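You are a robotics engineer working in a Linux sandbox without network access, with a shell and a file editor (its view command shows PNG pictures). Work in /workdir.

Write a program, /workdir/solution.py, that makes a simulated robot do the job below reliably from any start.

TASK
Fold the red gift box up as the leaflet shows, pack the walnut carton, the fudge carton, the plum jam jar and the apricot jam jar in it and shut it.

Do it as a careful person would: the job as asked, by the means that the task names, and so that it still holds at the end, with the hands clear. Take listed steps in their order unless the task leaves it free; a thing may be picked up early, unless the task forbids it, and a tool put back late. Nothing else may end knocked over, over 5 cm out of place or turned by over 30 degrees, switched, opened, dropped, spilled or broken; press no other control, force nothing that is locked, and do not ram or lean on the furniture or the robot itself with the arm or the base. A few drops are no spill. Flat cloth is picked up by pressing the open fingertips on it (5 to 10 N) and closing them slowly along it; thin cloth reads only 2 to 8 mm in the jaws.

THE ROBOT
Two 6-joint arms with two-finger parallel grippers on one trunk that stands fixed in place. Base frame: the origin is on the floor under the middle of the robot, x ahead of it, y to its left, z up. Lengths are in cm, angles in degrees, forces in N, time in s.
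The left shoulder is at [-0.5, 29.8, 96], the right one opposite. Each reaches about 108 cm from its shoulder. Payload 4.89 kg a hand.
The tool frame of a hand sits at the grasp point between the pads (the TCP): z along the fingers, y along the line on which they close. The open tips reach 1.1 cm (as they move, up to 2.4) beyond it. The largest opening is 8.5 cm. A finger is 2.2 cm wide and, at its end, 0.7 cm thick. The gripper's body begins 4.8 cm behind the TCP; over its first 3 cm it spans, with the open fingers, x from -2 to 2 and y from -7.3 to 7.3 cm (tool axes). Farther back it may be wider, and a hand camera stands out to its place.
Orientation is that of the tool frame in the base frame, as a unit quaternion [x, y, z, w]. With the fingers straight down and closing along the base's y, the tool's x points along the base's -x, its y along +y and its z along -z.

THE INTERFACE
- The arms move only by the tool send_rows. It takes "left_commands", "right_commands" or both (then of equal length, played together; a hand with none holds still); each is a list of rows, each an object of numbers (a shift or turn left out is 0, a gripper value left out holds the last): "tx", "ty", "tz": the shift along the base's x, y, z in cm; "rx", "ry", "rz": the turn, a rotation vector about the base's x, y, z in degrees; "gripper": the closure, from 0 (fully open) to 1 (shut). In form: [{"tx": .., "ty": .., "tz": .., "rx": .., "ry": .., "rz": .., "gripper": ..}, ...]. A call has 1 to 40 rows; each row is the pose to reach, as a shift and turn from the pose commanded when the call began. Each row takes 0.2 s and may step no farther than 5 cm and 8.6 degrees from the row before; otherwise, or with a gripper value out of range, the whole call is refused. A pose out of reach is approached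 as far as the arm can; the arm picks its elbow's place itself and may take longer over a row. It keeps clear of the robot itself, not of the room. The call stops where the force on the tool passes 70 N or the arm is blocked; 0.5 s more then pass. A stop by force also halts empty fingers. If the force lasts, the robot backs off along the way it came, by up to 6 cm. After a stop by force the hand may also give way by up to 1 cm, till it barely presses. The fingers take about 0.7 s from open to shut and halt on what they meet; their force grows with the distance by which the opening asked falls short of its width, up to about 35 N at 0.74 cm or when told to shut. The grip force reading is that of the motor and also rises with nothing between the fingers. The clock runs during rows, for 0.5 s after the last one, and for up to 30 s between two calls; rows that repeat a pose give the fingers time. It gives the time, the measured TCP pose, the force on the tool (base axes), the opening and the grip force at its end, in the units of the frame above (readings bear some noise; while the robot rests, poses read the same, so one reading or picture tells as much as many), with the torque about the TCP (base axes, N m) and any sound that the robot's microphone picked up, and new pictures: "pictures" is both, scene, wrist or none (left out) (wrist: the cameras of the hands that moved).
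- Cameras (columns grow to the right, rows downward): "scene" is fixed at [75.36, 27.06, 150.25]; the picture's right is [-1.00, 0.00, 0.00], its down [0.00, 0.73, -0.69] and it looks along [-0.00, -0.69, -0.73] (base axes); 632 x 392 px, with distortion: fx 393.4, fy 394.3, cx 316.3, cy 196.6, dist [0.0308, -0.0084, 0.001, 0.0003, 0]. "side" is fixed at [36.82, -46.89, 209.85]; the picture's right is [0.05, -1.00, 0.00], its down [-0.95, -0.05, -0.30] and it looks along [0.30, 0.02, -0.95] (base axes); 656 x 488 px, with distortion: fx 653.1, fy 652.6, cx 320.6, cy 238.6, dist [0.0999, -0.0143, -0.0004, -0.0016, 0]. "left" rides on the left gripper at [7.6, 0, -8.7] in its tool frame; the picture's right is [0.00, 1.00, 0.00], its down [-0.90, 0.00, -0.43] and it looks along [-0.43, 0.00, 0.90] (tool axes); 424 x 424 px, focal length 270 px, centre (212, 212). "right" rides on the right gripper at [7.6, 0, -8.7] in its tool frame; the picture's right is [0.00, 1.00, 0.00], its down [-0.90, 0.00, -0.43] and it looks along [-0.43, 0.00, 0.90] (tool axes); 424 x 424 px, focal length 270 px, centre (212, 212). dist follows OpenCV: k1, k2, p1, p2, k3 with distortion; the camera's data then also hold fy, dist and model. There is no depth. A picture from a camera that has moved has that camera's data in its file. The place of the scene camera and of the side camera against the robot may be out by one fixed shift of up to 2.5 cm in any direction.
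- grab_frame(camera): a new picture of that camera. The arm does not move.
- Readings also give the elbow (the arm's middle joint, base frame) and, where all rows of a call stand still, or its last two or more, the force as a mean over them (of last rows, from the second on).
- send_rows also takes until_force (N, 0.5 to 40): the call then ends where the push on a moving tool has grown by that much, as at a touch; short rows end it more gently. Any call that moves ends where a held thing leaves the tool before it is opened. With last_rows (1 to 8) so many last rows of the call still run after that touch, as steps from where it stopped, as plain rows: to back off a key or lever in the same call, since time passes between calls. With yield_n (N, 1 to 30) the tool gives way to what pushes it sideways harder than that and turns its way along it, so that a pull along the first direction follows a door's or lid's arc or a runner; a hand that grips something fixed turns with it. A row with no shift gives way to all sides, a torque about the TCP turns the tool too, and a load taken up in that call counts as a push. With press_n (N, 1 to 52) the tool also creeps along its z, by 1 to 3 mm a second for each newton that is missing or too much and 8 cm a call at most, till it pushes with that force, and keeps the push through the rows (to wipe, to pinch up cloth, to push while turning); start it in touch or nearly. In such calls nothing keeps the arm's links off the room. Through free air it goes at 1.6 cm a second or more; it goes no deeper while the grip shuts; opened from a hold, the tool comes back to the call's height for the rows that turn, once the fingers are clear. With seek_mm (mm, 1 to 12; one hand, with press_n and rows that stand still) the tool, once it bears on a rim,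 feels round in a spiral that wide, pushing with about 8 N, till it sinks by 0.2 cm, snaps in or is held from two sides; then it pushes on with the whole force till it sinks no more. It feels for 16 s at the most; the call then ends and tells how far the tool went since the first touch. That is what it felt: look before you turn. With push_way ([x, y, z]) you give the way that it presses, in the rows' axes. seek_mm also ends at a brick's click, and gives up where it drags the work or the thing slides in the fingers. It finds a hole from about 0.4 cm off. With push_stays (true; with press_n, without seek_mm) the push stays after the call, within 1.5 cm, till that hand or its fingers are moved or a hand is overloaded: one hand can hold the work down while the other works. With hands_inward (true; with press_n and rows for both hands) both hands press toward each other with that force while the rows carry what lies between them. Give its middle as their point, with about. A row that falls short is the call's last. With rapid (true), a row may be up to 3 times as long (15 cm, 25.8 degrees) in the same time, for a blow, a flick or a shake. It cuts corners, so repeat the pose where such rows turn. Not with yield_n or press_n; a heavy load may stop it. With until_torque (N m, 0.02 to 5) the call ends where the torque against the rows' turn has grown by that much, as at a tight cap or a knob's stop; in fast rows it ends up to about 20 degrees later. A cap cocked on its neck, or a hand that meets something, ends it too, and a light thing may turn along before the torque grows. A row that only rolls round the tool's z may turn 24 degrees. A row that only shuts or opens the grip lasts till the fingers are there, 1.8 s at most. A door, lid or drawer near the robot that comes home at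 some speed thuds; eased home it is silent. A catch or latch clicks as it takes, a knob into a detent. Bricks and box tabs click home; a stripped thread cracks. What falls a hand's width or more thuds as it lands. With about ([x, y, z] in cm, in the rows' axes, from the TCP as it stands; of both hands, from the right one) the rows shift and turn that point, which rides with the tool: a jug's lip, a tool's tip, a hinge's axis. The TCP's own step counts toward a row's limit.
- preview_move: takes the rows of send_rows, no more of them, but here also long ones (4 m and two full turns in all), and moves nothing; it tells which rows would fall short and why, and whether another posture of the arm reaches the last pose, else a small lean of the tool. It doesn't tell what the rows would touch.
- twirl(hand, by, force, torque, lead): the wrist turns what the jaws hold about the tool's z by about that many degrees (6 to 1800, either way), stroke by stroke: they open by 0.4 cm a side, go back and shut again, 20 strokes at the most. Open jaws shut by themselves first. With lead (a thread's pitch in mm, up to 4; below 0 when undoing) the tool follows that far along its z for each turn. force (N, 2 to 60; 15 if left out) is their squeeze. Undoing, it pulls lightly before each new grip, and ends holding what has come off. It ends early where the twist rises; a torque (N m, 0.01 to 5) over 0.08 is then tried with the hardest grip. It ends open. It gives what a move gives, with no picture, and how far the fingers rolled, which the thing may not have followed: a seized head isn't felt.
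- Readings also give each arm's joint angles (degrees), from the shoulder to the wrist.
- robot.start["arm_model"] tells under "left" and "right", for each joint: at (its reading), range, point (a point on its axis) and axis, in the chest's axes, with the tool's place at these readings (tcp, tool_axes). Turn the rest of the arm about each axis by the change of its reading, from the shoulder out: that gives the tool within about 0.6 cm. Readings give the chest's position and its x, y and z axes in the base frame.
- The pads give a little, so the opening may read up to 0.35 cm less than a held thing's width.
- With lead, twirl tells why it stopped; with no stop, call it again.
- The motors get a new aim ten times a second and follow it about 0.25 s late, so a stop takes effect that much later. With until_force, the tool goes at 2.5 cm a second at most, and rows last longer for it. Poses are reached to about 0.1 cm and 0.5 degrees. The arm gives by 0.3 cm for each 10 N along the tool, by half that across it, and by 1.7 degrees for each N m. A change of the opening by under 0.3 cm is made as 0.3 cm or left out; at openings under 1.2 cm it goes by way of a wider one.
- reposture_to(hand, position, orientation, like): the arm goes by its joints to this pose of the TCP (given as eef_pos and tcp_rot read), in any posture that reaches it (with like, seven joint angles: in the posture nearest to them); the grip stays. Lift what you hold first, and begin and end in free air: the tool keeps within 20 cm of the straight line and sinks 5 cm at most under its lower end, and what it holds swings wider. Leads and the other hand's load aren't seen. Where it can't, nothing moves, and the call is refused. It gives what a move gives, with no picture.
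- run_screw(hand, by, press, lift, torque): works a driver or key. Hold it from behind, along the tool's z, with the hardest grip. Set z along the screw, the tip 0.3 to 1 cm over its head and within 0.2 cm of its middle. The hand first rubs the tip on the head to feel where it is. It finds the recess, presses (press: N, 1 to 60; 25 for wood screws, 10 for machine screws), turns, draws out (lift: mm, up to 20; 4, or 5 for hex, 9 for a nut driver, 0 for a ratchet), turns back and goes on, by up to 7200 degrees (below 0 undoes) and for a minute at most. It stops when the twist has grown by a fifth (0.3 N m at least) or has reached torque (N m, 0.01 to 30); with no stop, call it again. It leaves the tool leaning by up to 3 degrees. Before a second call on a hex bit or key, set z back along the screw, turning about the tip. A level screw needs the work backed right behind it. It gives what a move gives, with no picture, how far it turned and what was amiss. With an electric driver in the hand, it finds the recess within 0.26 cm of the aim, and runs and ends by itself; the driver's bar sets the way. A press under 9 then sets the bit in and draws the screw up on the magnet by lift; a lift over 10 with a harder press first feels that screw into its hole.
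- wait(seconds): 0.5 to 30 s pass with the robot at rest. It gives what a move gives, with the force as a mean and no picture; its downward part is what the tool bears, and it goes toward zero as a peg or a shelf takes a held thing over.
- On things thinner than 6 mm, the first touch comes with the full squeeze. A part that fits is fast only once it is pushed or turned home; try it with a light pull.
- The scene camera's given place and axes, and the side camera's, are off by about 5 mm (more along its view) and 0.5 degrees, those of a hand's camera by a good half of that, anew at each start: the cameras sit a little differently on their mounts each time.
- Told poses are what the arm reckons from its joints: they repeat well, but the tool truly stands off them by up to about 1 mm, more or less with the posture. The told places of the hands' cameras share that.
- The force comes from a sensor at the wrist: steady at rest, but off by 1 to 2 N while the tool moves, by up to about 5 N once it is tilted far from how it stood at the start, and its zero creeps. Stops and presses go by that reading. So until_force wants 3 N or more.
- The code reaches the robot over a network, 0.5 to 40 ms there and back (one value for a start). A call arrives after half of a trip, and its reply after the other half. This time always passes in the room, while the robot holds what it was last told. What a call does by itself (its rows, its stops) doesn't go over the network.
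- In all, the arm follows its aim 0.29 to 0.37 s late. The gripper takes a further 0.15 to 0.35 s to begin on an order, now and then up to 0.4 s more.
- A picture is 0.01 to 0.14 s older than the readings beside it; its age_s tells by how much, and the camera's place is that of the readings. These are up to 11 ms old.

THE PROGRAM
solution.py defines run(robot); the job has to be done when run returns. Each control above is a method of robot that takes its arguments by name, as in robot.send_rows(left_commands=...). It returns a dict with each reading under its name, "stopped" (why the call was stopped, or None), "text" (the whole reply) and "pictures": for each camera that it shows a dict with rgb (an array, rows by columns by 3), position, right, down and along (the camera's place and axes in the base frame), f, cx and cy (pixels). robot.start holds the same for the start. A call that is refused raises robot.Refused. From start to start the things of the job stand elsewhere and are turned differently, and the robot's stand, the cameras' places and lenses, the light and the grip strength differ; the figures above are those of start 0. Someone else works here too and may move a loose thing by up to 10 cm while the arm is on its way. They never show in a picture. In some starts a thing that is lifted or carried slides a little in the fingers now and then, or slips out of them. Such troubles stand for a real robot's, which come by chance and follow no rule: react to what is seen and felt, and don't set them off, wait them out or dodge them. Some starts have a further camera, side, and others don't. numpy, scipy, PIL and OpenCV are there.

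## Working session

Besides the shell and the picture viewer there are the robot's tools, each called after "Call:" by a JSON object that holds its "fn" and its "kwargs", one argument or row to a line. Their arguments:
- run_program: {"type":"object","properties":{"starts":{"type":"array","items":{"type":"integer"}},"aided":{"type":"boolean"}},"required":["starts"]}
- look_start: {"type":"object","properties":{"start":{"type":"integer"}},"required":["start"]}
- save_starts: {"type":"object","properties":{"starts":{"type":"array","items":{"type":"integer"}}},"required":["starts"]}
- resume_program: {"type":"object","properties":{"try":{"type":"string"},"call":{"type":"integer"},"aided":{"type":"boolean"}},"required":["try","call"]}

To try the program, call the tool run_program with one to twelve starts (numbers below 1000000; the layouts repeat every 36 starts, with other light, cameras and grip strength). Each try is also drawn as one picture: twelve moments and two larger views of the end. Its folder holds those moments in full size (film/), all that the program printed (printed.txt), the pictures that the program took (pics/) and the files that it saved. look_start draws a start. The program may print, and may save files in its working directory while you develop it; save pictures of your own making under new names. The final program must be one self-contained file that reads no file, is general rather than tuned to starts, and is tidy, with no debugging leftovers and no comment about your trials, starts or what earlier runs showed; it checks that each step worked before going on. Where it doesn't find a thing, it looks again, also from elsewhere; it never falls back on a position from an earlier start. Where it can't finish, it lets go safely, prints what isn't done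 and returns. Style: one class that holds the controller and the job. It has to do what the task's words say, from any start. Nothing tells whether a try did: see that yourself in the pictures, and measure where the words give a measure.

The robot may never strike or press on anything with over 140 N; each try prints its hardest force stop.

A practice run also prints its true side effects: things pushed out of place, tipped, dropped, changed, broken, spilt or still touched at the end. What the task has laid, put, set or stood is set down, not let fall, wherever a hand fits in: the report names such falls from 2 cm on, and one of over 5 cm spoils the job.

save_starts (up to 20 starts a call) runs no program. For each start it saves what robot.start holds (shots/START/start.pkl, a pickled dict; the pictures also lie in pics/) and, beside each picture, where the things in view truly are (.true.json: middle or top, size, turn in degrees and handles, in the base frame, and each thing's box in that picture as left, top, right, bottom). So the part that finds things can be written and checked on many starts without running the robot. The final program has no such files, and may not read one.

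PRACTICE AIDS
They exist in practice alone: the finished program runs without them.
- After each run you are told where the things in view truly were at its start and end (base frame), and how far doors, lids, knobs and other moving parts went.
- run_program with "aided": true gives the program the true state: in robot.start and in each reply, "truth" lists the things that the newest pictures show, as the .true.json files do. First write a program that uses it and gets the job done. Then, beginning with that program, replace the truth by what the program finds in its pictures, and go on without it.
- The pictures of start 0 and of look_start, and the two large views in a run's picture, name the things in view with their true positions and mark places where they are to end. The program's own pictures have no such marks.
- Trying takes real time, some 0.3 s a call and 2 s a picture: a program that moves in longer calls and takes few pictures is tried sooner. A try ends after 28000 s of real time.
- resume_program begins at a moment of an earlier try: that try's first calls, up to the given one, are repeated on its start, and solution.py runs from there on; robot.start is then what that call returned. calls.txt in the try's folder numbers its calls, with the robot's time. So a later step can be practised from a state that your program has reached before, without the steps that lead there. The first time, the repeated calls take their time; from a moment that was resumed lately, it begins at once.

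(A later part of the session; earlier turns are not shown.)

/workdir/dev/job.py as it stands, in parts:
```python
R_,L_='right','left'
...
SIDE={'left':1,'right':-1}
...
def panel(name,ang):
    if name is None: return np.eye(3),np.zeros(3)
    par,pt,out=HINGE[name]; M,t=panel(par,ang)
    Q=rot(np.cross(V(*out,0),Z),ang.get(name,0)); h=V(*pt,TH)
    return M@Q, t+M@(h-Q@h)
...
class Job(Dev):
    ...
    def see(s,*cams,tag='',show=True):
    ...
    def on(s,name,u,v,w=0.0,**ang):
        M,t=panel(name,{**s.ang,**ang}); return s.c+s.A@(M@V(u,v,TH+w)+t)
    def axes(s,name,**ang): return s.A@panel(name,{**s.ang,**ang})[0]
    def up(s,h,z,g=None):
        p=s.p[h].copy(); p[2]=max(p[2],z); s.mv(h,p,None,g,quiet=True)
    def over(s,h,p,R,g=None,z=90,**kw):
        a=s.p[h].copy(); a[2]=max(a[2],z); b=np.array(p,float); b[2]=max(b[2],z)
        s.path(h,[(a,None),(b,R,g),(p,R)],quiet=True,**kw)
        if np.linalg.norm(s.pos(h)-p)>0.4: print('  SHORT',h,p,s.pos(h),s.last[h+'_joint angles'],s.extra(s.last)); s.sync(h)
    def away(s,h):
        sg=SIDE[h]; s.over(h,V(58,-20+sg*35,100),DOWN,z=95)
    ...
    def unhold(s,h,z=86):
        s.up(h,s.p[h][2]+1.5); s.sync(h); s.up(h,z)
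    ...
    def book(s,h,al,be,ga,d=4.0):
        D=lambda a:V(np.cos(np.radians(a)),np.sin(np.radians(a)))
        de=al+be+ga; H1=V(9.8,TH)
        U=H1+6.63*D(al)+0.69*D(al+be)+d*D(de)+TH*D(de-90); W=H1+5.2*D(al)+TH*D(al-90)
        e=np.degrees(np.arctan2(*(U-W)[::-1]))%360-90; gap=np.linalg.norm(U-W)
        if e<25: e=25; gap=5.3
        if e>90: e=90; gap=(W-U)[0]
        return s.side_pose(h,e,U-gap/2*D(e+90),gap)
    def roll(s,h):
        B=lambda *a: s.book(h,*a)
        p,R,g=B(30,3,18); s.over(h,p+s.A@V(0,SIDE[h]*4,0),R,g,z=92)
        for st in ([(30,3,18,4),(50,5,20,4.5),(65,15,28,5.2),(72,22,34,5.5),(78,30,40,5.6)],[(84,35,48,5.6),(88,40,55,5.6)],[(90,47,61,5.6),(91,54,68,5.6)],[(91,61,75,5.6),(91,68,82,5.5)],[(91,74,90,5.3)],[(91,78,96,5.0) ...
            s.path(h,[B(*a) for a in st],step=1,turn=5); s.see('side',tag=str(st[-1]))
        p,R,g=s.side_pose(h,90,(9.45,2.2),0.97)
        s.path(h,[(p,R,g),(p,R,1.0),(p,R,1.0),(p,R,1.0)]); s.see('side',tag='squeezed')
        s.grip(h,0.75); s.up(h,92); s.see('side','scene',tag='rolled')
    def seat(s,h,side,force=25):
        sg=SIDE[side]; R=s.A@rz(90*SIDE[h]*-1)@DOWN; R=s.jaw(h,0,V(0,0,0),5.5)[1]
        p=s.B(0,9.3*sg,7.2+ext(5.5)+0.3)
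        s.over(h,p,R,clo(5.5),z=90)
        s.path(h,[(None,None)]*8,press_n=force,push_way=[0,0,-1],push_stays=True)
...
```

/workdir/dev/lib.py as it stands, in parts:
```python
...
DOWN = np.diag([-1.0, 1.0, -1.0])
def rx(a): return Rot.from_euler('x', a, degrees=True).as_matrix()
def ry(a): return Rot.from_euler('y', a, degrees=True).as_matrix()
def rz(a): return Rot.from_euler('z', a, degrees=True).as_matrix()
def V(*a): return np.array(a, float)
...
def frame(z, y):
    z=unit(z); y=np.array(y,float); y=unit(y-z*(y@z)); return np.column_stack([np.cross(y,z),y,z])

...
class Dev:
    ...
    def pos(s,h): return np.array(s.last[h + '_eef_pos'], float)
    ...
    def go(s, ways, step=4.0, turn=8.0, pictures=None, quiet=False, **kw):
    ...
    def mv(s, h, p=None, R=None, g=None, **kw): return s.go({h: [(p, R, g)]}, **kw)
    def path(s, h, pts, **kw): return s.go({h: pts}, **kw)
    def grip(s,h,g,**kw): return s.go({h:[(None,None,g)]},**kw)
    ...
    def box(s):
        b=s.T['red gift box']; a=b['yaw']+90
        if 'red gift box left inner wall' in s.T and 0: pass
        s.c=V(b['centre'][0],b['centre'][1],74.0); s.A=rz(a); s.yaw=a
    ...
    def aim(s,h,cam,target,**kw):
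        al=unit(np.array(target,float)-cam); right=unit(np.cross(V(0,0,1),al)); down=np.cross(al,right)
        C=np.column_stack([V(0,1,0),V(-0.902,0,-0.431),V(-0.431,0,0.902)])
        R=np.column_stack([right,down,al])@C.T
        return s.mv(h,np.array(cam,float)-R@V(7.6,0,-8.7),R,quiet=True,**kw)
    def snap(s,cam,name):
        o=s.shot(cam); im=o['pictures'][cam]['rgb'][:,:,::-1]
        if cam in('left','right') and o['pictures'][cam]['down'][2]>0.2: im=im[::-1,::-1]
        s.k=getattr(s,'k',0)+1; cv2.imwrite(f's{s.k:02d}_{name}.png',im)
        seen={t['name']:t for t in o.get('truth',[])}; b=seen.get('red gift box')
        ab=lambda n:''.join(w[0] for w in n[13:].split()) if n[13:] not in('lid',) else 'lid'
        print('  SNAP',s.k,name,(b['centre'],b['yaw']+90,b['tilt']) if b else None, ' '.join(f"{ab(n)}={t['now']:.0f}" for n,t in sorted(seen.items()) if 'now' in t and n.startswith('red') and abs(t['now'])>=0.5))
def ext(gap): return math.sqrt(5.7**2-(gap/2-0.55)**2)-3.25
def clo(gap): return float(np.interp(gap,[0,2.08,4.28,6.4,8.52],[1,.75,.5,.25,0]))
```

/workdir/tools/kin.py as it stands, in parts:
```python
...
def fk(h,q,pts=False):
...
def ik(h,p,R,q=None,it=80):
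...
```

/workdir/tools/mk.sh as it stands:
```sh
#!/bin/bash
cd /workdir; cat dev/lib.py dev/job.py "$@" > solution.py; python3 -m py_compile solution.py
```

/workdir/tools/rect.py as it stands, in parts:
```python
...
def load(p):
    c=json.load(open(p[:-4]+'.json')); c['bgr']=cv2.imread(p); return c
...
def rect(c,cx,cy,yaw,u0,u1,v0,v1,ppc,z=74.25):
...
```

```bash
cd /workdir; python3 - <<'E'
s=open('dev/job.py').read()
a=s.index("    def roll(s,h):"); b=s.index("    def seat(")
s=s[:a]+'''    def roll(s,h,lean=35):
        B=lambda *a: s.book(h,*a)
        p,R,g=B(30,3,18); s.over(h,p+s.A@V(0,SIDE[h]*4,0),R,g,z=92)
        s.path(h,[B(*a) for a in [(30,3,18,4),(50,5,20,4.5),(65,15,28,5.2),(72,22,34,5.5),(78,30,40,5.6),(84,35,48,5.6),(88,40,55,5.6),(90,47,61,5.6),(91,54,68,5.6),(91,61,75,5.6),(91,68,82,5.5),(91,74,90,5.3),(91,78,96,5.0)]],step=1,turn=5,quiet=True); s.see('side',tag='rolled')
        R=s.A@ry(-lean)@DOWN; p=s.B(1.5,9.47*SIDE[h],3.4)-TIP*R[:,2]
        s.path(h,[(p,R,None),(p,R,1.0),(p,R,1.0)],quiet=True); s.see('side',tag='squeezed')
        s.path(h,[(None,None)]*14,press_n=50,push_way=[0,0,-1]); print('tip w',(s.pos(h)+TIP*R[:,2])[2]-74); s.see('side','scene',tag='pressed')
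'''+s[b:]
open('dev/job.py','w').write(s)
E
cat > dev/e16.py <<'E'
def run(robot):
    d=Job(robot); d.see('side','scene',show=False)
    d.roll(R_)
    d.unhold(L_,92); d.see('side','scene',tag='L released')
    d.roll(L_)
    d.grip(L_,0.75); d.up(L_,92); d.away(L_); d.see('side','scene',tag='both')
    d.grip(R_,0.75)
    h=R_
    for lean in (35,45):
        d.up(h,86)
        R=d.A@ry(-lean)@DOWN; p=d.B(1.5,-9.47,4.4)-TIP*R[:,2]
        d.over(h,p,R,z=86)
        d.path(h,[(None,None)]*14,press_n=20,push_way=[0,0,-1]); print('tip w',(d.pos(h)+TIP*R[:,2])[2]-74); d.see('side','scene',tag='probe')
    d.up(R_,92)
    d.aim(R_,V(52,-40,104),d.B(0,0,5)); d.snap(R_,'r')
E
tools/mk.sh dev/e16.py
```

```text
(no output)
```

Call:
{"fn": "resume_program", "kwargs": {
  "try": "023_start0",
  "call": 170,
  "aided": true
}}

```text
start 0: the program ran to its end; ended at 409 s after 44 calls; force stops 0; side effects: none; picture: runs/031_start0/film.png
truly, at the start (base frame, cm): red gift box middle [74.7, -34.1, 74.1], turned -83.0 degrees; walnut carton middle [88.1, -9.5, 75.1], turned -63.0 degrees; red gift box inside top [75.1, -34.0, 74.3], turned -83.0 degrees; fudge carton middle [88.9, -53.5, 75.1], turned -94.0 degrees; plum jam jar middle [70.1, -4.7, 76.0], turned -65.0 degrees; apricot jam jar middle [82.2, -64.0, 76.0], turned -72.0 degrees; jar lid middle [72.5, 12.0, 75.3], turned 0.0 degrees; red gift box right front ear middle [67.0, -47.4, 74.1], turned to -0.0 degrees (shut 90.0, open 0.0); red gift box left inner wall middle [72.0, -13.9, 74.1], turned to 0.0 degrees (shut 90.0, open 0.0); red gift box left wall top middle [72.5, -17.4, 74.1], turned to 0.0 degrees (shut 90.0, open 0.0); red gift box left front ear middle [63.8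, -23.1, 74.1], turned to -0.0 degrees (shut 90.0, open 0.0); red gift box front wall middle [65.3, -35.3, 74.1], turned to 0.0 degrees (shut 90.0, open 0.0); red gift box right wall top middle [76.9, -50.7, 74.1], turned to 0.0 degrees (shut 90.0, open 0.0); red gift box right outer wall middle [76.4, -47.1, 74.1], turned to 0.0 degrees (shut 90.0, open 0.0); red gift box right inner wall middle [77.3, -54.3, 74.1], turned to 0.0 degrees (shut 90.0, open 0.0); red gift box left outer wall middle [73.0, -21.0, 74.1], turned to 0.0 degrees (shut 90.0, open 0.0)
truly, at the end (base frame, cm): red gift box middle [69.5, -23.5, 74.1], turned -91.0 degrees; walnut carton middle [84.0, -65.0, 75.1], turned -90.0 degrees; red gift box inside top [69.9, -23.5, 74.3], turned -91.0 degrees; fudge carton middle [89.5, -55.1, 75.1], turned -94.0 degrees; plum jam jar middle [68.0, -67.0, 76.0], turned -65.0 degrees; apricot jam jar middle [68.0, -79.0, 76.0], turned -72.0 degrees; red gift box right wall top middle [69.4, -33.0, 80.8], turned to 89.1 degrees (shut 90.0, open 0.0); red gift box tuck flap middle [76.1, -23.6, 95.7], turned to -0.0 degrees (shut 90.0, open 0.0); red gift box right lid wing middle [75.7, -34.7, 86.8], turned to 0.1 degrees (shut 90.0, open 0.0); red gift box right front ear middle [66.0, -33.0, 77.3], turned to 89.5 degrees (shut 90.0, open 0.0); red gift box lid middle [75.9, -23.6, 86.7], turned to -1.1 degrees (shut 90.0, open 0.0); red gift box right inner wall middle [69.4, -32.6, 77.5], turned to 90.3 degrees (shut 90.0, open 0.0); red gift box right outer wall middle [69.4, -33.3, 77.5], turned to 89.6 degrees (shut 90.0, open 0.0); red gift box front wall middle [63.4, -23.4, 77.4], turned to 90.5 degrees (shut 90.0, open 0.0); red gift box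 right back ear middle [72.8, -33.0, 77.3], turned to 89.5 degrees (shut 90.0, open 0.0); jar lid middle [72.5, 12.0, 75.3], turned 0.0 degrees
truly, parts that move: red gift box right front ear turns from 90 (shut) to 0 (open) degrees: -0 at the start, -0 to 89.9 on the way, 89.5 at the end; red gift box left inner wall turns from 90 (shut) to 0 (open) degrees: 0 at the start, 0 to 109 on the way, 91.3 at the end; red gift box left wall top turns from 90 (shut) to 0 (open) degrees: 0 at the start, 0 to 99 on the way, 88.1 at the end; red gift box left front ear turns from 90 (shut) to 0 (open) degrees: -0 at the start, -0 to 89.9 on the way, 89.5 at the end; red gift box front wall turns from 90 (shut) to 0 (open) degrees: 0 at the start, 0 to 90.9 on the way, 90.5 at the end; red gift box right wall top turns from 90 (shut) to 0 (open) degrees: 0 at the start, 0 to 99.2 on the way, 89.1 at the end; red gift box right outer wall turns from 90 (shut) to 0 (open) degrees: 0 at the start, 0 to 90.3 on the way, 89.6 at the end; red gift box right inner wall turns from 90 (shut) to 0 (open) degrees: 0 at the start, 0 to 109.5 on the way, 90.3 at the end
  ( stopped in row 36 (right hand): the held thing left the tool; the commanded pose is now the measured one )
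 SEE rolled #6 ([68.5, -23.4, 74.1], -1.0, 0) lbe=88 lfe=88 liw=16 low=43 rbe=90 rfe=90 riw=86 row=89 rwt=82
 SEE squeezed #8 ([69.1, -23.6, 74.3], 2.0, 1) lbe=88 lfe=88 liw=16 low=43 rbe=90 rfe=90 riw=110 row=90 rwt=71
  TEXT send_rows 357.8 ['heard: click, click']
#9 t=357.8 r: p=[ 68.51 -33.06  77.76] err=[0. 0. 0.] F=[-2.3 -3.7 48.9] gap=1.0  heard: click, click
tip w 1.7776520528206419
 SEE pressed #11 ([69.1, -23.6, 74.1], 2.0, 0) lbe=88 lfe=88 liw=16 low=43 rbe=90 rfe=90 riw=98 row=90 rwt=83
  ( stopped in row 1 (left hand): the held thing left the tool; the commanded pose is now the measured one )
 SEE L released #16 ([69.3, -23.6, 74.2], 1.0, 0) bw=90 fw=91 liw=16 llw=-2 rbe=90 rfe=90 riw=93 row=90 rwt=88
 SEE rolled #20 ([69.3, -23.6, 74.2], 0.0, 0) lbe=90 lfe=90 liw=84 low=89 lwt=83 rbe=90 rfe=90 riw=93 row=90 rwt=88
 SEE squeezed #22 ([70.0, -23.6, 74.3], -2.0, 1) lbe=90 lfe=90 liw=109 low=90 lwt=71 rbe=90 rfe=90 riw=93 row=90 rwt=88
  TEXT send_rows 383.2 ['heard: click, click']
#23 t=383.2 l: p=[ 69.45 -14.18  77.65] err=[0. 0. 0.] F=[-5.4  9.5 49.9] gap=1.0  heard: click, click
tip w 1.6676520528206424
 SEE pressed #25 ([69.9, -23.7, 74.1], -3.0, 0) lbe=90 lfe=90 liw=92 low=90 lwt=88 rbe=90 rfe=90 riw=93 row=90 rwt=88
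#26 t=385.9 l: p=[ 69.32 -14.07  77.71] err=[-0.13  0.11  0.06] F=[-0.2  0.1  0.8] gap=2.12  
  SHORT left [ 58.  15. 100.] [57.89 14.99 97.23] [14.3, 15.7, 0.0, 97.2, 111.4, 90.1, 15.0] 
 SEE both #30 ([69.6, -23.5, 74.2], -1.0, 0) bw=90 fw=90 liw=91 rbe=90 rfe=90 riw=93 row=90 rwt=88
#31 t=392.4 r: p=[ 68.59 -33.02  77.77] err=[0.08 0.04 0.01] F=[1.5 2.9 0.3] gap=2.12  
#34 t=398.8 r: p=[ 69.61 -32.97  77.54] err=[0. 0. 0.] F=[ 1.   3.4 20.8] gap=2.12  
tip w 1.557652052820643
 SEE probe #36 ([69.6, -23.5, 74.2], -1.0, 0) bw=90 fw=90 liw=91 rbe=90 rfe=90 riw=90 row=90 rwt=89
  SHORT right [ 69.22 -32.96  80.11] [ 69.25 -32.97  79.24] [-5.1, 42.7, 0.0, 123.8, 211.9, 87.2, -2.6] 
#39 t=405.4 r: p=[ 69.21 -32.95  78.24] err=[0. 0. 0.] F=[ 2.3  3.8 18.8] gap=2.12  
tip w 2.5288015895285554
 SEE probe #41 ([69.5, -23.5, 74.1], -1.0, 0) bw=90 fw=90 liw=91 rbe=90 rfe=90 riw=90 row=90 rwt=90
  SNAP 1 r ([69.5, -23.5, 74.1], -1.0, 0) fw=90 lid=-1 rbe=90 rfe=90 riw=90 row=90 rwt=89
```

```bash
cd /workdir
cat tools/rect.py; ls runs/00[3-6]_start0/pics | head -40
```

```text
import sys, json, cv2, numpy as np
def load(p):
    c=json.load(open(p[:-4]+'.json')); c['bgr']=cv2.imread(p); return c
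def proj(c,P):
    d=P-np.array(c['position']); x=d@np.array(c['right']); y=d@np.array(c['down']); z=d@np.array(c['along'])
    x=x/z;y=y/z
    if 'dist' in c:
        k1,k2,p1,p2,k3=c['dist']; r=x*x+y*y; k=1+k1*r+k2*r*r+k3*r**3
        x,y=x*k+2*p1*x*y+p2*(r+2*x*x), y*k+p1*(r+2*y*y)+2*p2*x*y
    return np.stack([c['f']*x+c['cx'],c.get('fy',c['f'])*y+c['cy']],-1)
def rect(c,cx,cy,yaw,u0,u1,v0,v1,ppc,z=74.25):
    u=u1-(np.arange(int((u1-u0)*ppc))+.5)/ppc; v=v1-(np.arange(int((v1-v0)*ppc))+.5)/ppc
    U,Vv=np.meshgrid(u,v,indexing='ij'); a=np.radians(yaw)
    P=np.stack([cx+U*np.cos(a)-Vv*np.sin(a),cy+U*np.sin(a)+Vv*np.cos(a),0*U+z],-1)
    q=proj(c,P).astype(np.float32)-0.5
    im=cv2.remap(c['bgr'],q[...,0],q[...,1],cv2.INTER_CUBIC)
    for k in range(int(np.ceil(u0)),int(u1)+1):
        y=int((u1-k)*ppc); cv2.line(im,(0,y),(8,y),(255,255,0),1)
        if k%2==0: cv2.putText(im,str(k),(10,y+4),0,0.4,(255,0,0),1)
        for j in range(int(np.ceil(v0)),int(v1)+1):
            x=int((v1-j)*ppc); cv2.circle(im,(x,y),1 if (k%5 or j%5) else 2,(255,255,0) ,-1)
    for k in range(int(np.ceil(v0)),int(v1)+1):
        x=int((v1-k)*ppc)
        if k%2==0: cv2.putText(im,str(k),(x-6,14),0,0.4,(255,0,0),1)
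    return im
if __name__=='__main__':
    a=rect(load('runs/003_start0/pics/009_right.png'),74.72,-34.08,7.2,-14,14,4,26,36)
    b=rect(load('runs/003_start0/pics/002_right.png'),74.72,-34.08,7.2,4,32,-4,18,36)
    cv2.imwrite('view/a.png',np.hstack([a,b]))
runs/003_start0/pics:
000_left.json
000_left.png
000_right.json
000_right.png
000_scene.json
000_scene.png
000_side.json
000_side.png
001_right.json
001_right.png
002_right.json
002_right.png
003_right.json
003_right.png
005_right.json
005_right.png
006_right.json
006_right.png
007_right.json
007_right.png
009_right.json
009_right.png
010_right.json
010_right.png
010_scene.json
010_scene.png
011_side.json
011_side.png

runs/004_start0/pics:
000_left.json
000_left.png
000_right.json
000_right.png
000_scene.json
000_scene.png
000_side.json
000_side.png
009_side.json
```

View /workdir/runs/031_start0/s01_r.png

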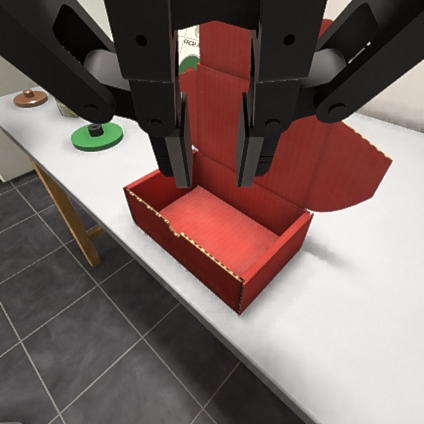

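```bash
cd /workdir; python3 - <<'E'
import sys; sys.path.insert(0,'tools')
from rect import *
a=rect(load('runs/003_start0/pics/002_right.png'),74.72,-34.08,7.2,9,32,4,17,40)
cv2.imwrite('view/a.png',a)
E
```

```text
(no output)
```

View /workdir/view/a.png

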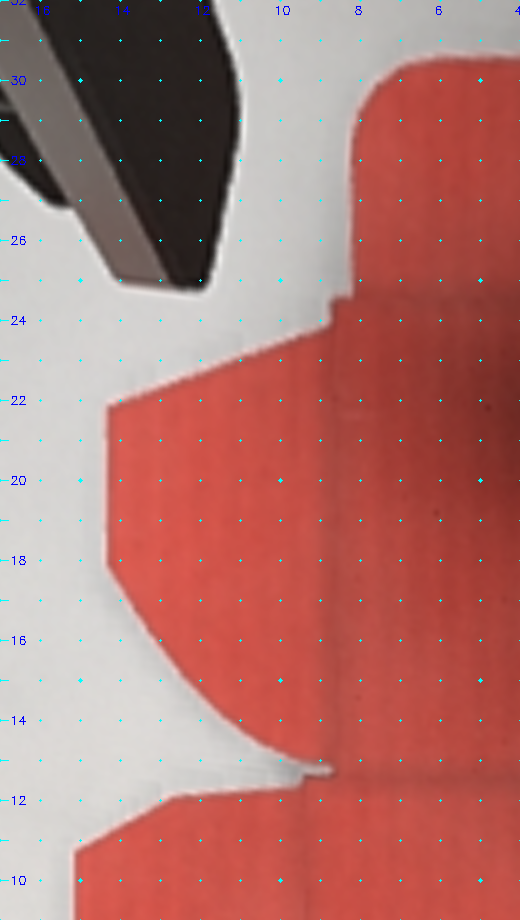

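```bash
cd /workdir
cat >> dev/job.py <<'E'
    def pack(s,name,u,v,lean=20):
        t=s.T[name]; c=V(*t['centre'][:2],TOP); carton='carton' in name; h=R_
        yaw=(t['yaw']+180)%180-90 if carton else 0
        R=rz(yaw)@ry(-lean)@DOWN; tipw=0.9 if carton else 3.0
        p=c+Z*tipw-2.24*R[:,2]
        s.over(h,p,R,0.1,z=86); s.grip(h,1.0,quiet=True); print(name,'gap',s.last['right_finger_gap'])
        R=s.A@ry(-lean)@DOWN; q=s.B(u,v,tipw+0.27)-2.24*R[:,2]
        s.up(h,88); s.path(h,[(s.B(-2,-24,14),R),(V(q[0],q[1],88),R),(q+Z*1.0,R)],quiet=True)
        s.path(h,[(q-Z*0.4,R)],until_force=4,step=0.4); 
        s.grip(h,clo(5.3),quiet=True); s.up(h,84)
        if carton:
            sg=np.sign(v); P=lambda v,w: s.B(u,v*sg,w)-TIP*R[:,2]
            s.path(h,[(P(-1.2,6),R,1.0),(P(-1.2,6),R,1.0),(P(-1.2,1.3),R),(P(2.45,1.3),R),(P(1.5,1.3),R)],step=1.5)
        s.up(h,88); s.path(h,[(s.B(-2,-24,14),R)],quiet=True)
        s.see('side','scene',tag=name); t=s.T[name]; print(s.A.T@(V(*t['centre'])-s.c),t['yaw'],t['tilt'])
E
cat > dev/e17.py <<'E'
def run(robot):
    d=Job(robot); d.over(R_,V(66,-50,95),DOWN,z=92); d.see('side','scene')
    d.pack('walnut carton',0.4,2.3); d.pack('fudge carton',0.4,-2.3); d.pack('plum jam jar',2.7,0); d.pack('apricot jam jar',-2.0,0)
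    d.over(R_,d.B(0,0,22),d.A@DOWN,0.0,z=96); d.snap(R_,'r')
E
tools/mk.sh dev/e17.py; tail -1 runs/031_start0/calls.txt
```

```text
214 409.1 s grab_frame
```

Call:
{"fn": "resume_program", "kwargs": {
  "try": "031_start0",
  "call": 212,
  "aided": true
}}

```text
start 0: the program ran to its end; ended at 488 s after 51 calls; force stops 0; side effects: none; picture: runs/032_start0/film.png
truly, at the start (base frame, cm): red gift box middle [74.7, -34.1, 74.1], turned -83.0 degrees; walnut carton middle [88.1, -9.5, 75.1], turned -63.0 degrees; red gift box inside top [75.1, -34.0, 74.3], turned -83.0 degrees; fudge carton middle [88.9, -53.5, 75.1], turned -94.0 degrees; plum jam jar middle [70.1, -4.7, 76.0], turned -65.0 degrees; apricot jam jar middle [82.2, -64.0, 76.0], turned -72.0 degrees; jar lid middle [72.5, 12.0, 75.3], turned 0.0 degrees; red gift box right front ear middle [67.0, -47.4, 74.1], turned to -0.0 degrees (shut 90.0, open 0.0); red gift box left inner wall middle [72.0, -13.9, 74.1], turned to 0.0 degrees (shut 90.0, open 0.0); red gift box left wall top middle [72.5, -17.4, 74.1], turned to 0.0 degrees (shut 90.0, open 0.0); red gift box left front ear middle [63.8, -23.1, 74.1], turned to -0.0 degrees (shut 90.0, open 0.0); red gift box front wall middle [65.3, -35.3, 74.1], turned to 0.0 degrees (shut 90.0, open 0.0); red gift box right wall top middle [76.9, -50.7, 74.1], turned to 0.0 degrees (shut 90.0, open 0.0); red gift box right outer wall middle [76.4, -47.1, 74.1], turned to 0.0 degrees (shut 90.0, open 0.0); red gift box right inner wall middle [77.3, -54.3, 74.1], turned to 0.0 degrees (shut 90.0, open 0.0); red gift box left outer wall middle [73.0, -21.0, 74.1], turned to 0.0 degrees (shut 90.0, open 0.0)
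truly, at the end (base frame, cm): red gift box middle [69.6, -23.5, 74.1], turned -91.0 degrees; walnut carton middle [69.9, -17.9, 75.4], turned -91.0 degrees; red gift box inside top [70.0, -23.5, 74.3], turned -91.0 degrees; fudge carton middle [69.9, -29.1, 75.4], turned -91.0 degrees; plum jam jar middle [72.3, -23.5, 76.3], turned -65.0 degrees; apricot jam jar middle [67.6, -23.4, 76.3], turned -73.0 degrees; red gift box tuck flap middle [76.1, -23.6, 95.7], turned to -0.0 degrees (shut 90.0, open 0.0); red gift box lid middle [75.9, -23.6, 86.7], turned to -1.1 degrees (shut 90.0, open 0.0); red gift box right lid wing middle [75.8, -34.7, 86.8], turned to 0.1 degrees (shut 90.0, open 0.0); red gift box left lid wing middle [76.1, -12.4, 86.8], turned to -1.4 degrees (shut 90.0, open 0.0); red gift box left wall top middle [69.7, -14.0, 80.8], turned to 88.1 degrees (shut 90.0, open 0.0); red gift box right wall top middle [69.5, -33.0, 80.8], turned to 89.1 degrees (shut 90.0, open 0.0); red gift box front wall middle [63.5, -23.4, 77.4], turned to 90.5 degrees (shut 90.0, open 0.0); red gift box back wall middle [75.7, -23.6, 77.5], turned to 89.7 degrees (shut 90.0, open 0.0); red gift box left inner wall middle [69.7, -14.3, 77.5], turned to 91.3 degrees (shut 90.0, open 0.0); red gift box right inner wall middle [69.5, -32.6, 77.5], turned to 90.3 degrees (shut 90.0, open 0.0)
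truly, parts that move: red gift box right front ear turns from 90 (shut) to 0 (open) degrees: -0 at the start, -0 to 89.9 on the way, 89.5 at the end; red gift box left inner wall turns from 90 (shut) to 0 (open) degrees: 0 at the start, 0 to 109 on the way, 91.3 at the end; red gift box left wall top turns from 90 (shut) to 0 (open) degrees: 0 at the start, 0 to 99 on the way, 88.1 at the end; red gift box left front ear turns from 90 (shut) to 0 (open) degrees: -0 at the start, -0 to 89.9 on the way, 89.5 at the end; red gift box front wall turns from 90 (shut) to 0 (open) degrees: 0 at the start, 0 to 90.9 on the way, 90.5 at the end; red gift box right wall top turns from 90 (shut) to 0 (open) degrees: 0 at the start, 0 to 99.2 on the way, 89.1 at the end; red gift box right outer wall turns from 90 (shut) to 0 (open) degrees: 0 at the start, 0 to 90.3 on the way, 89.6 at the end; red gift box right inner wall turns from 90 (shut) to 0 (open) degrees: 0 at the start, 0 to 109.5 on the way, 90.3 at the end
 SEE  #3 ([69.5, -23.5, 74.1], -1.0, 0) rbe=90 rfe=90 riw=90 row=90 rwt=89
walnut carton gap 4.48
#8 t=421.3 r: p=[ 69.2  -21.19  77.27] err=[0. 0. 0.] F=[0.9 1.6 0.5] gap=4.48 STOP:stopped in row 4 (right hand): the force on the tool changed by as much as  
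#11 t=426.8 r: p=[ 69.04 -21.97  77.52] err=[-0.06  0.02 -0.05] F=[ 0.9  1.4 -0.2] gap=0.0  
 SEE walnut carton #15 ([69.6, -23.5, 74.1], -1.0, 0) fw=90 rbe=90 rfe=90 riw=90 row=90 rwt=89
[0.2 5.6 1.4] -91.0 0
fudge carton gap 4.48
#20 t=441.8 r: p=[ 69.17 -25.81  77.26] err=[0. 0. 0.] F=[0.9 1.3 0.3] gap=4.48 STOP:stopped in row 4 (right hand): the force on the tool changed by as much as  
#23 t=448.0 r: p=[ 69.17 -25.02  77.58] err=[ 0.02 -0.03  0.01] F=[ 0.4  1.3 -0.4] gap=0.0  
 SEE fudge carton #27 ([69.6, -23.5, 74.1], -1.0, 0) fw=90 rbe=90 rfe=90 riw=90 row=90 rwt=89
[ 0.4  -5.59  1.4 ] -91.0 0
plum jam jar gap 4.2
#32 t=462.3 r: p=[ 71.56 -23.56  79.44] err=[0. 0. 0.] F=[0.6 1.4 0.8] gap=4.2 STOP:stopped in row 4 (right hand): the force on the tool changed by as much as  
 SEE plum jam jar #38 ([69.6, -23.5, 74.1], -1.0, 0) fw=90 rbe=90 rfe=90 riw=90 row=90 rwt=89
[2.7  0.05 2.3 ] -65.0 0
apricot jam jar gap 4.16
#43 t=480.1 r: p=[ 66.86 -23.43  79.38] err=[0. 0. 0.] F=[1.3 1.7 0.5] gap=4.16 STOP:stopped in row 4 (right hand): the force on the tool changed by as much as  
 SEE apricot jam jar #49 ([69.6, -23.5, 74.1], -1.0, 0) fw=90 rbe=90 rfe=90 riw=90 row=90 rwt=89
[-2.    0.07  2.3 ] -73.0 0
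  SNAP 1 r ([69.6, -23.5, 74.1], -1.0, 0) bw=90 fw=90 liw=91 llw=-1 lwt=88 lid=-1 riw=90 rwt=89
```

```bash
cd /workdir; cat tools/kin.py; python3 - <<'E'
import pickle
s=pickle.load(open('shots/0/start.pkl','rb'))
m=s['arm_model']['right']
print(m if not isinstance(m,dict) else {k:(v if k!='joints' else [(j['at'],j['range']) for j in v]) for k,v in m.items()})
E
tail -1 runs/032_start0/calls.txt
```

```text
import numpy as np, pickle
from scipy.spatial.transform import Rotation as Rot
M=pickle.load(open('/workdir/shots/0/start.pkl','rb'))['arm_model']
IDX=[0,1,3,4,5,6]
def fk(h,q,pts=False):
    m=M[h]; R=np.eye(3); t=np.array([0,0,95.98]); P=[];A=[]
    for k,i in enumerate(IDX):
        a=np.array(m['axis'][i]);a/=np.linalg.norm(a);p=np.array(m['point'][i])
        P.append(R@p+t);A.append(R@a)
        r=Rot.from_rotvec(a*np.radians(q[k]-m['at'][i])).as_matrix()
        t=t+R@(p-r@p);R=R@r
    tcp=R@np.array(m['tcp'])+t; T=R@np.array(m['tool_axes']).T
    return (tcp,T,np.array(P),np.array(A)) if pts else (tcp,T)
def home(h): return np.array([M[h]['at'][i] for i in IDX])
def ik(h,p,R,q=None,it=80):
    q=home(h) if q is None else np.array(q,float)
    lo,hi=np.array([M[h]['range'][i] for i in IDX]).T
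    for _ in range(it):
        t,T,P,A=fk(h,q,True)
        e=np.r_[p-t,20*Rot.from_matrix(R@T.T).as_rotvec()]
        if np.linalg.norm(e)<0.02: break
        J=np.vstack([np.cross(A,t-P).T,20*A.T])
        dq=np.degrees(J.T@np.linalg.solve(J@J.T+1.0*np.eye(6),e))
        dq*=min(1,12/np.abs(dq).max())
        q=np.clip(q+dq,lo,hi)
    return q,np.linalg.norm(e)
if __name__=='__main__':
    import sys; sys.path.insert(0,'/workdir/dev'); from lib import *
    for h in ('left','right'):
      for nm,R in [('down',DOWN),('t30',None),('t45',None),('t60',None)]:
        out=[]
        for x in (62,68,75,82,90,100):
            lim=None
            ys=np.arange(10,-70,-2) if h=='left' else np.arange(-50,40,2)
            q=None
            for y in ys:
                b=V(6,42 if h=='left' else -42); d=V(x,y)-b; az=np.degrees(np.arctan2(d[1],d[0]))
                RR=DOWN if nm=='down' else rz(az)@ry(-float(nm[1:]))@DOWN
                q,e=ik(h,V(x,y,76),RR,q)
                if e>0.1 or q[2]<15: break
                lim=y
            out.append((x,None if lim is None else int(lim)))
        print(h,nm,out)
{'at': [-27.67, 0.65, 0.0, 102.15, 102.87, 89.98, -27.59], 'range': [[-170.0, 170.0], [-95.0, 112.0], [0.0, 0.0], [2.0, 164.0], [-66.0, 273.0], [-170.0, 170.0], [-175.0, 175.0]], 'point': [[6.0, -42.0, 0.0], [12.41, -29.78, 0.0], [12.41, -29.78, 0.0], [6.75, -41.61, 42.5], [40.61, -59.35, 33.81], [46.51, -48.11, 33.81], [55.37, -52.75, 23.82]], 'axis': [[0.0, 0.0, 1.0], [0.4643, 0.8857, 0.0], [0.0, 0.0, 0.0], [0.4643, 0.8857, 0.0], [-0.4643, -0.8857, 0.0], [-0.8857, 0.4643, -0.0011], [0.0012, -0.0002, -1.0]], 'slides': [False, False, False, False, False, False, False], 'tcp': [55.39, -52.75, 9.62], 'tool_axes': [[-1.0, 0.0014, -0.0012], [0.0014, 1.0, -0.0002], [0.0012,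 -0.0002, -1.0]]}
263 488.4 s grab_frame
```

```bash
cd /workdir; cat > /tmp/t.py <<'E'
import sys; sys.path[:0]=['tools','dev']
from kin import *
exec(open('dev/lib.py').read()); exec(open('dev/job.py').read())
c=V(69,-23.5,74)
for skew in (0,25,45,70):
  for flip in (1,-1):
    q=None; out=[]
    for phi in (0,30,60,90,105):
        M,t=panel('tf',dict(bw=90,tf=phi))
        z=M@V(-np.cos(np.radians(skew)),np.sin(np.radians(skew)),0); R=frame(z,flip*M[:,2])
        p=c+M@V(27.7,-4.5,TH)+t-TIP*z
        import kin; kin.M=pickle.load(open('shots/0/start.pkl','rb'))['arm_model']
        q,e=ik('right',p,R,q,200); out.append((phi,np.round(q).astype(int).tolist(),round(e,1)))
    print(skew,flip,'x axis',R[:,0],out[0],out[-2],out[-1], np.round(fk('right',q,True)[2][3:]).tolist())
E
python3 /tmp/t.py
```

```text
0 1 x axis [ 0. -1.  0.] (0, [0, 30, 75, 105, 90, -90], np.float64(0.0)) (90, [1, 53, 118, 262, 91, -90], np.float64(0.0)) (105, [1, 65, 108, 273, 91, -90], np.float64(2.8)) [[49.0, -41.0, 75.0], [49.0, -28.0, 75.0], [57.0, -28.0, 87.0]]
0 -1 x axis [ 0.  1. -0.] (0, [0, 30, 75, 105, 90, 90], np.float64(0.0)) (90, [1, 53, 118, 262, 91, 90], np.float64(0.0)) (105, [1, 65, 108, 273, 91, 90], np.float64(2.8)) [[49.0, -41.0, 75.0], [49.0, -28.0, 75.0], [57.0, -28.0, 87.0]]
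25 1 x axis [ 0.41 -0.91  0.11] (0, [-9, 29, 79, 105, 65, -100], np.float64(0.0)) (90, [-15, 53, 118, 261, 50, -90], np.float64(0.0)) (105, [-14, 64, 108, 273, 51, -85], np.float64(3.1)) [[49.0, -52.0, 76.0], [52.0, -40.0, 76.0], [59.0, -35.0, 87.0]]
25 -1 x axis [-0.41  0.91 -0.11] (0, [-9, 29, 79, 105, 65, 80], np.float64(0.0)) (90, [-15, 53, 118, 261, 50, 90], np.float64(0.0)) (105, [-14, 64, 108, 273, 51, 95], np.float64(3.1)) [[49.0, -52.0, 76.0], [52.0, -40.0, 76.0], [59.0, -35.0, 87.0]]
45 1 x axis [ 0.68 -0.71  0.18] (0, [-15, 31, 81, 98, 47, -111], np.float64(0.0)) (90, [-22, 55, 109, 254, 23, -90], np.float64(0.0)) (105, [-22, 63, 98, 273, 24, -77], np.float64(1.7)) [[53.0, -60.0, 78.0], [58.0, -48.0, 78.0], [62.0, -40.0, 89.0]]
45 -1 x axis [-0.68  0.71 -0.18] (0, [-15, 31, 81, 98, 47, 69], np.float64(0.0)) (90, [-22, 55, 109, 254, 23, 90], np.float64(0.0)) (105, [-22, 63, 98, 273, 24, 103], np.float64(1.7)) [[53.0, -60.0, 78.0], [58.0, -48.0, 78.0], [62.0, -40.0, 89.0]]
70 1 x axis [ 0.91 -0.34  0.24] (0, [-20, 38, 78, 73, 28, -137], np.float64(0.0)) (90, [-24, 61, 90, 240, -4, -90], np.float64(0.0)) (105, [-24, 57, 102, 202, -7, -151], np.float64(0.0)) [[52.0, -62.0, 83.0], [57.0, -50.0, 83.0], [67.0, -44.0, 90.0]]
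70 -1 x axis [-0.91  0.34 -0.24] (0, [-20, 38, 78, 73, 28, 43], np.float64(0.0)) (90, [-24, 40, 92, 42, 4, -89], np.float64(0.0)) (105, [-24, 53, 76, -7, 7, -151], np.float64(0.0)) [[65.0, -68.0, 96.0], [70.0, -56.0, 96.0], [67.0, -44.0, 90.0]]
```

```bash
cd /workdir; cat >> dev/job.py <<'E'
    def wing_pose(s,h,a,up=0):
        sg=SIDE[h]; n=h[0]+'lw'; A={'bw':90,'lid':0,n:a}; M=s.axes(n,**A)
        R=frame(-M[:,0],M[:,2]*-sg)
        return s.on(n,20.0,12.6*sg,**A)+Z*(TIP+up),R
    def wings(s):
        H=(L_,R_)
        for h in H: s.over(h,*s.wing_pose(h,0,4),0.55,z=s.wing_pose(h,0,9.5)[0][2])
        s.go({h:[s.wing_pose(h,0)] for h in H},quiet=True); s.go({h:[(None,None,1.0)] for h in H})
        s.go({h:[s.wing_pose(h,a) for a in range(0,105,8)] for h in H}); s.see('side','scene',tag='wings'); s.r.wait(seconds=7)
        s.go({h:[s.wing_pose(h,a) for a in (96,88,80,72,64)] for h in H},quiet=True); s.go({h:[(None,None,0.7)] for h in H},quiet=True)
        s.go({h:[s.wing_pose(h,64,9.5)] for h in H},quiet=True); s.see('side','scene',tag='wings free')
    def anchor(s,tilt=20):
        R=s.A@rx(-tilt)@rz(-90)@DOWN
        p=s.B(-3.5,10.4,7.1)-TIP*R[:,2]
        s.over(L_,s.B(-6,16,20),R,1.0,z=100); s.mv(L_,p+Z*2,quiet=True); s.mv(L_,p,quiet=True)
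        s.path(L_,[(None,None)]*8,press_n=30,push_way=[0,0,-1],push_stays=True)
    def crease_tuck(s):
        h=R_
        def P(a,sink=0):
            lean=a*0.24; R=s.A@ry(-lean)@DOWN
            return s.on('tf',30.7,-3,bw=90,lid=0,tf=a)-(TIP-sink)*R[:,2],R
        p,R=P(0); s.over(h,p+Z*1.0,R,1.0,z=p[2]+2)
        s.path(h,[(p-Z*0.6,R)],until_force=3,step=.4); print('top',s.pos(h)-p)
        s.path(h,[P(8,.25),P(16,.25),P(24,.2),P(32,.1)],step=.6); s.see('side','scene',tag='tuck begun')
        s.path(h,[P(a) for a in range(40,105,8)]); s.see('side','scene',tag='tuck held'); s.r.wait(seconds=7)
        s.path(h,[P(a) for a in (90,75,60)]+[P(60,-4)],quiet=True); s.see('side','scene',tag='tuck free')
    def vee(s,th,ph,a=2.5,b=4.0,lean=None,gap=None):
        D=lambda x:V(-np.sin(np.radians(x)),np.cos(np.radians(x)))
        S=V(6.15,6.685)+12*D(th); U=S-a*D(th)+TH*D(th-90); W=S+b*D(th+ph)+TH*D(th+ph-90)
        if lean is None: lean=np.degrees(np.arctan2(*(U-W)[::-1])); gap=np.linalg.norm(U-W)
        e=V(np.cos(np.radians(lean)),np.sin(np.radians(lean))); m=U-gap/2*e
        R=s.A@frame(V(e[1],0,-e[0]),-V(e[0],0,e[1]))
        return s.B(m[0],-3,m[1])-ext(gap)*R[:,2],R,clo(gap)
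    def shut(s):
        h=R_; Vv=s.vee
        p,R,g=Vv(-4,60,2.0,lean=0,gap=8.4); s.over(h,p,R,g,z=p[2]+7)
        s.path(h,[Vv(t,60,2.0,lean=0,gap=8.4) for t in (0,10,20)]); s.see('side','scene',tag='20')
        s.path(h,[Vv(t,60,2.0,lean=0,gap=8.4) for t in (30,40,50)]); s.see('side','scene',tag='50')
        s.path(h,[Vv(*x) for x in ((50,55),(51,65),(52,75),(53,85),(54,95),(55,102),(56,108))],turn=4); s.see('side','scene',tag='folded')
        s.path(h,[Vv(*x) for x in ((60,108),(64,108,2.5,3.6),(68,106,2.5,3.0))],turn=3); s.see('side','scene',tag='entered')
        s.path(h,[Vv(t,90,2.5,lean=20,gap=g) for t,g in ((68,6),(68,7),(75,7),(82,7),(89,7))],turn=4); s.see('side','scene',tag='shut')
        s.r.wait(seconds=8); s.up(h,90); s.see('side','scene',tag='free')
E
cat > dev/e17.py <<'E'
def run(robot):
    d=Job(robot); d.up(R_,104); d.see('side','scene')
    d.wings(); d.anchor(); d.crease_tuck(); d.shut(); d.unhold(L_,92); d.away(L_)
    d.aim(R_,V(52,-40,104),d.B(0,0,5)); d.snap(R_,'r')
E
tools/mk.sh dev/e17.py
```

```text
(no output)
```

Call:
{"fn": "resume_program", "kwargs": {
  "try": "032_start0",
  "call": 263,
  "aided": true
}}

```text
start 0: the program ran to its end; ended at 578 s after 58 calls; force stops 1, the hardest at 90 N; side effects: gift on the floor; gift plum on the floor; gift apricot on the floor; gift nuts on the floor; picture: runs/033_start0/film.png
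truly, at the start (base frame, cm): red gift box middle [74.7, -34.1, 74.1], turned -83.0 degrees; walnut carton middle [88.1, -9.5, 75.1], turned -63.0 degrees; red gift box inside top [75.1, -34.0, 74.3], turned -83.0 degrees; fudge carton middle [88.9, -53.5, 75.1], turned -94.0 degrees; plum jam jar middle [70.1, -4.7, 76.0], turned -65.0 degrees; apricot jam jar middle [82.2, -64.0, 76.0], turned -72.0 degrees; jar lid middle [72.5, 12.0, 75.3], turned 0.0 degrees; red gift box right front ear middle [67.0, -47.4, 74.1], turned to -0.0 degrees (shut 90.0, open 0.0); red gift box left inner wall middle [72.0, -13.9, 74.1], turned to 0.0 degrees (shut 90.0, open 0.0); red gift box left wall top middle [72.5, -17.4, 74.1], turned to 0.0 degrees (shut 90.0, open 0.0); red gift box left front ear middle [63.8, -23.1, 74.1], turned to -0.0 degrees (shut 90.0, open 0.0); red gift box front wall middle [65.3, -35.3, 74.1], turned to 0.0 degrees (shut 90.0, open 0.0); red gift box right wall top middle [76.9, -50.7, 74.1], turned to 0.0 degrees (shut 90.0, open 0.0); red gift box right outer wall middle [76.4, -47.1, 74.1], turned to 0.0 degrees (shut 90.0, open 0.0); red gift box right inner wall middle [77.3, -54.3, 74.1], turned to 0.0 degrees (shut 90.0, open 0.0); red gift box left outer wall middle [73.0, -21.0, 74.1], turned to 0.0 degrees (shut 90.0, open 0.0)
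truly, at the end (base frame, cm): walnut carton middle [29.9, -10.5, 2.2], turned 45.0 degrees; red gift box inside top [55.7, -19.9, 9.9], turned -178.0 degrees; plum jam jar middle [46.4, 3.1, 2.1], turned -92.0 degrees; apricot jam jar middle [39.2, -16.8, 2.0], turned -101.0 degrees; jar lid middle [72.5, 12.0, 75.3], turned 0.0 degrees; sauerkraut jar middle [77.5, 27.0, 80.2], turned -90.0 degrees; airlock float middle [83.5, 15.5, 75.7], turned 0.0 degrees; airlock cap middle [83.5, 8.5, 74.8], turned 0.0 degrees; stoneware weight middle [70.5, 41.0, 75.4], turned 0.0 degrees; airlock body middle [81.5, 41.0, 77.7], turned 0.0 degrees; airlock holder middle [81.5, 41.0, 75.0], turned 0.0 degrees
truly, parts that move: red gift box right front ear turns from 90 (shut) to 0 (open) degrees: -0 at the start, -0 to 89.5 on the way, 89.5 at the end; red gift box left inner wall turns from 90 (shut) to 0 (open) degrees: 0 at the start, 0 to 91.3 on the way, 85.6 at the end; red gift box left wall top turns from 90 (shut) to 0 (open) degrees: 0 at the start, 0 to 96.1 on the way, 93.7 at the end; red gift box left front ear turns from 90 (shut) to 0 (open) degrees: -0 at the start, -0 to -0 on the way, -0 at the end; red gift box front wall turns from 90 (shut) to 0 (open) degrees: 0 at the start, 0 to 90.5 on the way, 90.3 at the end; red gift box right wall top turns from 90 (shut) to 0 (open) degrees: 0 at the start, 0 to 95.9 on the way, 94.8 at the end; red gift box right outer wall turns from 90 (shut) to 0 (open) degrees: 0 at the start, 0 to 89.6 on the way, 89.6 at the end; red gift box right inner wall turns from 90 (shut) to 0 (open) degrees: 0 at the start, 0 to 90.5 on the way, 85.5 at the end
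.] F=[-0.2 -0.5  2.3] gap=0.0 STOP:stopped in row 4 (right hand): the force on the tool changed by as much as  
top [ 0.02 -0.02  0.02]
#22 t=530.1 r: p=[ 72.28 -26.62 100.76] err=[ 0.02 -0.02  0.69] F=[-0.9 -0.4 13.7] gap=0.0  
 SEE tuck begun #24 ([69.6, -23.7, 74.1], 0.0, 0) bw=90 fw=90 liw=91 llw=64 low=90 lwt=88 lid=8 rlw=60 rwt=89 tf=7
#25 t=532.7 r: p=[ 68.93 -26.66  93.52] err=[0.02 0.04 0.09] F=[0.  3.2 2. ] gap=0.0  
 SEE tuck held #27 ([69.6, -23.7, 74.1], -1.0, 0) bw=89 fw=90 liw=91 llw=60 low=90 lwt=88 rlw=60 rwt=89 tf=104
 SEE tuck free #30 ([69.6, -23.7, 74.1], -1.0, 0) bw=89 fw=90 liw=91 llw=60 low=90 lwt=88 rlw=60 rwt=89 tf=61
#32 t=547.0 r: p=[ 68.33 -26.67  91.29] err=[0.13 0.01 0.03] F=[ 2.8 -1.   1.3] gap=8.48  
 SEE 20 #34 ([69.6, -23.7, 74.1], -1.0, 0) fw=90 liw=91 llw=69 low=90 lwt=88 lid=17 riw=90 rlw=60 rwt=89 tf=61
#35 t=549.0 r: p=[ 64.33 -26.78  89.07] err=[ 0.41 -0.18  0.73] F=[ 8.6 -5.8 15.2] gap=8.56  
 SEE 50 #37 ([66.1, -24.6, 74.1], -20.0, 0) fw=90 liw=85 llw=66 low=90 lwt=95 lid=22 riw=86 rlw=59 rwt=95 tf=64
#38 t=553.4 r: p=[ 60.96 -26.11  87.78] err=[ 0.28 -0.29  1.14] F=[ 4.6 -8.5 24.8] gap=6.6  
 SEE folded #40 ([62.6, -24.1, 74.2], -34.0, 3) bw=91 fw=90 liw=85 llw=56 low=90 lwt=95 lid=23 rlw=57 rwt=96 tf=104
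#41 t=555.8 r: p=[ 56.53 -23.94  87.17] err=[ 0.11 -0.39  2.04] F=[ -3.2 -16.6  46.4] gap=6.56  
 SEE entered #43 ([60.1, -22.4, 74.1], -48.0, 9) bw=91 fw=90 liw=84 llw=53 low=90 lwt=96 lid=24 rlw=55 rwt=96 tf=102
  TEXT send_rows 558.5 ['stops so far: 1, the hardest at 90 N']
#44 t=558.5 r: p=[ 53.23 -20.04  85.88] err=[0. 0. 0.] F=[-3.4 -2.2  7. ] gap=7.36 STOP:stopped in row 10 (right hand): the force on the tool passed its limit at 9 stops so far: 1, the hardest at 90 N
 SEE shut #46 ([58.0, -19.2, 73.5], -65.0, 13) bw=91 fw=90 liw=85 llw=52 low=90 lwt=96 lid=23 rlw=52 rwt=95 tf=97
  TEXT wait 567.1 ['stops so far: 1, the hardest at 90 N']
  TEXT send_rows 568.1 ['stops so far: 1, the hardest at 90 N']
  ( stopped in row 2 (right hand): the held thing left the tool; the commanded pose is now the measured one )
  TEXT send_rows 569.9 ['heard: thud, thud', 'stops so far: 1, the hardest at 90 N']
 SEE free #50 ([55.9, -19.5, 9.9], -88.0, 84) 
  TEXT send_rows 570.9 ['stops so far: 1, the hardest at 90 N']
  TEXT send_rows 572.2 ['stops so far: 1, the hardest at 90 N']
  TEXT send_rows 575.7 ['stops so far: 1, the hardest at 90 N']
  TEXT send_rows 577.8 ['stops so far: 1, the hardest at 90 N']
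  SNAP 1 r None
```

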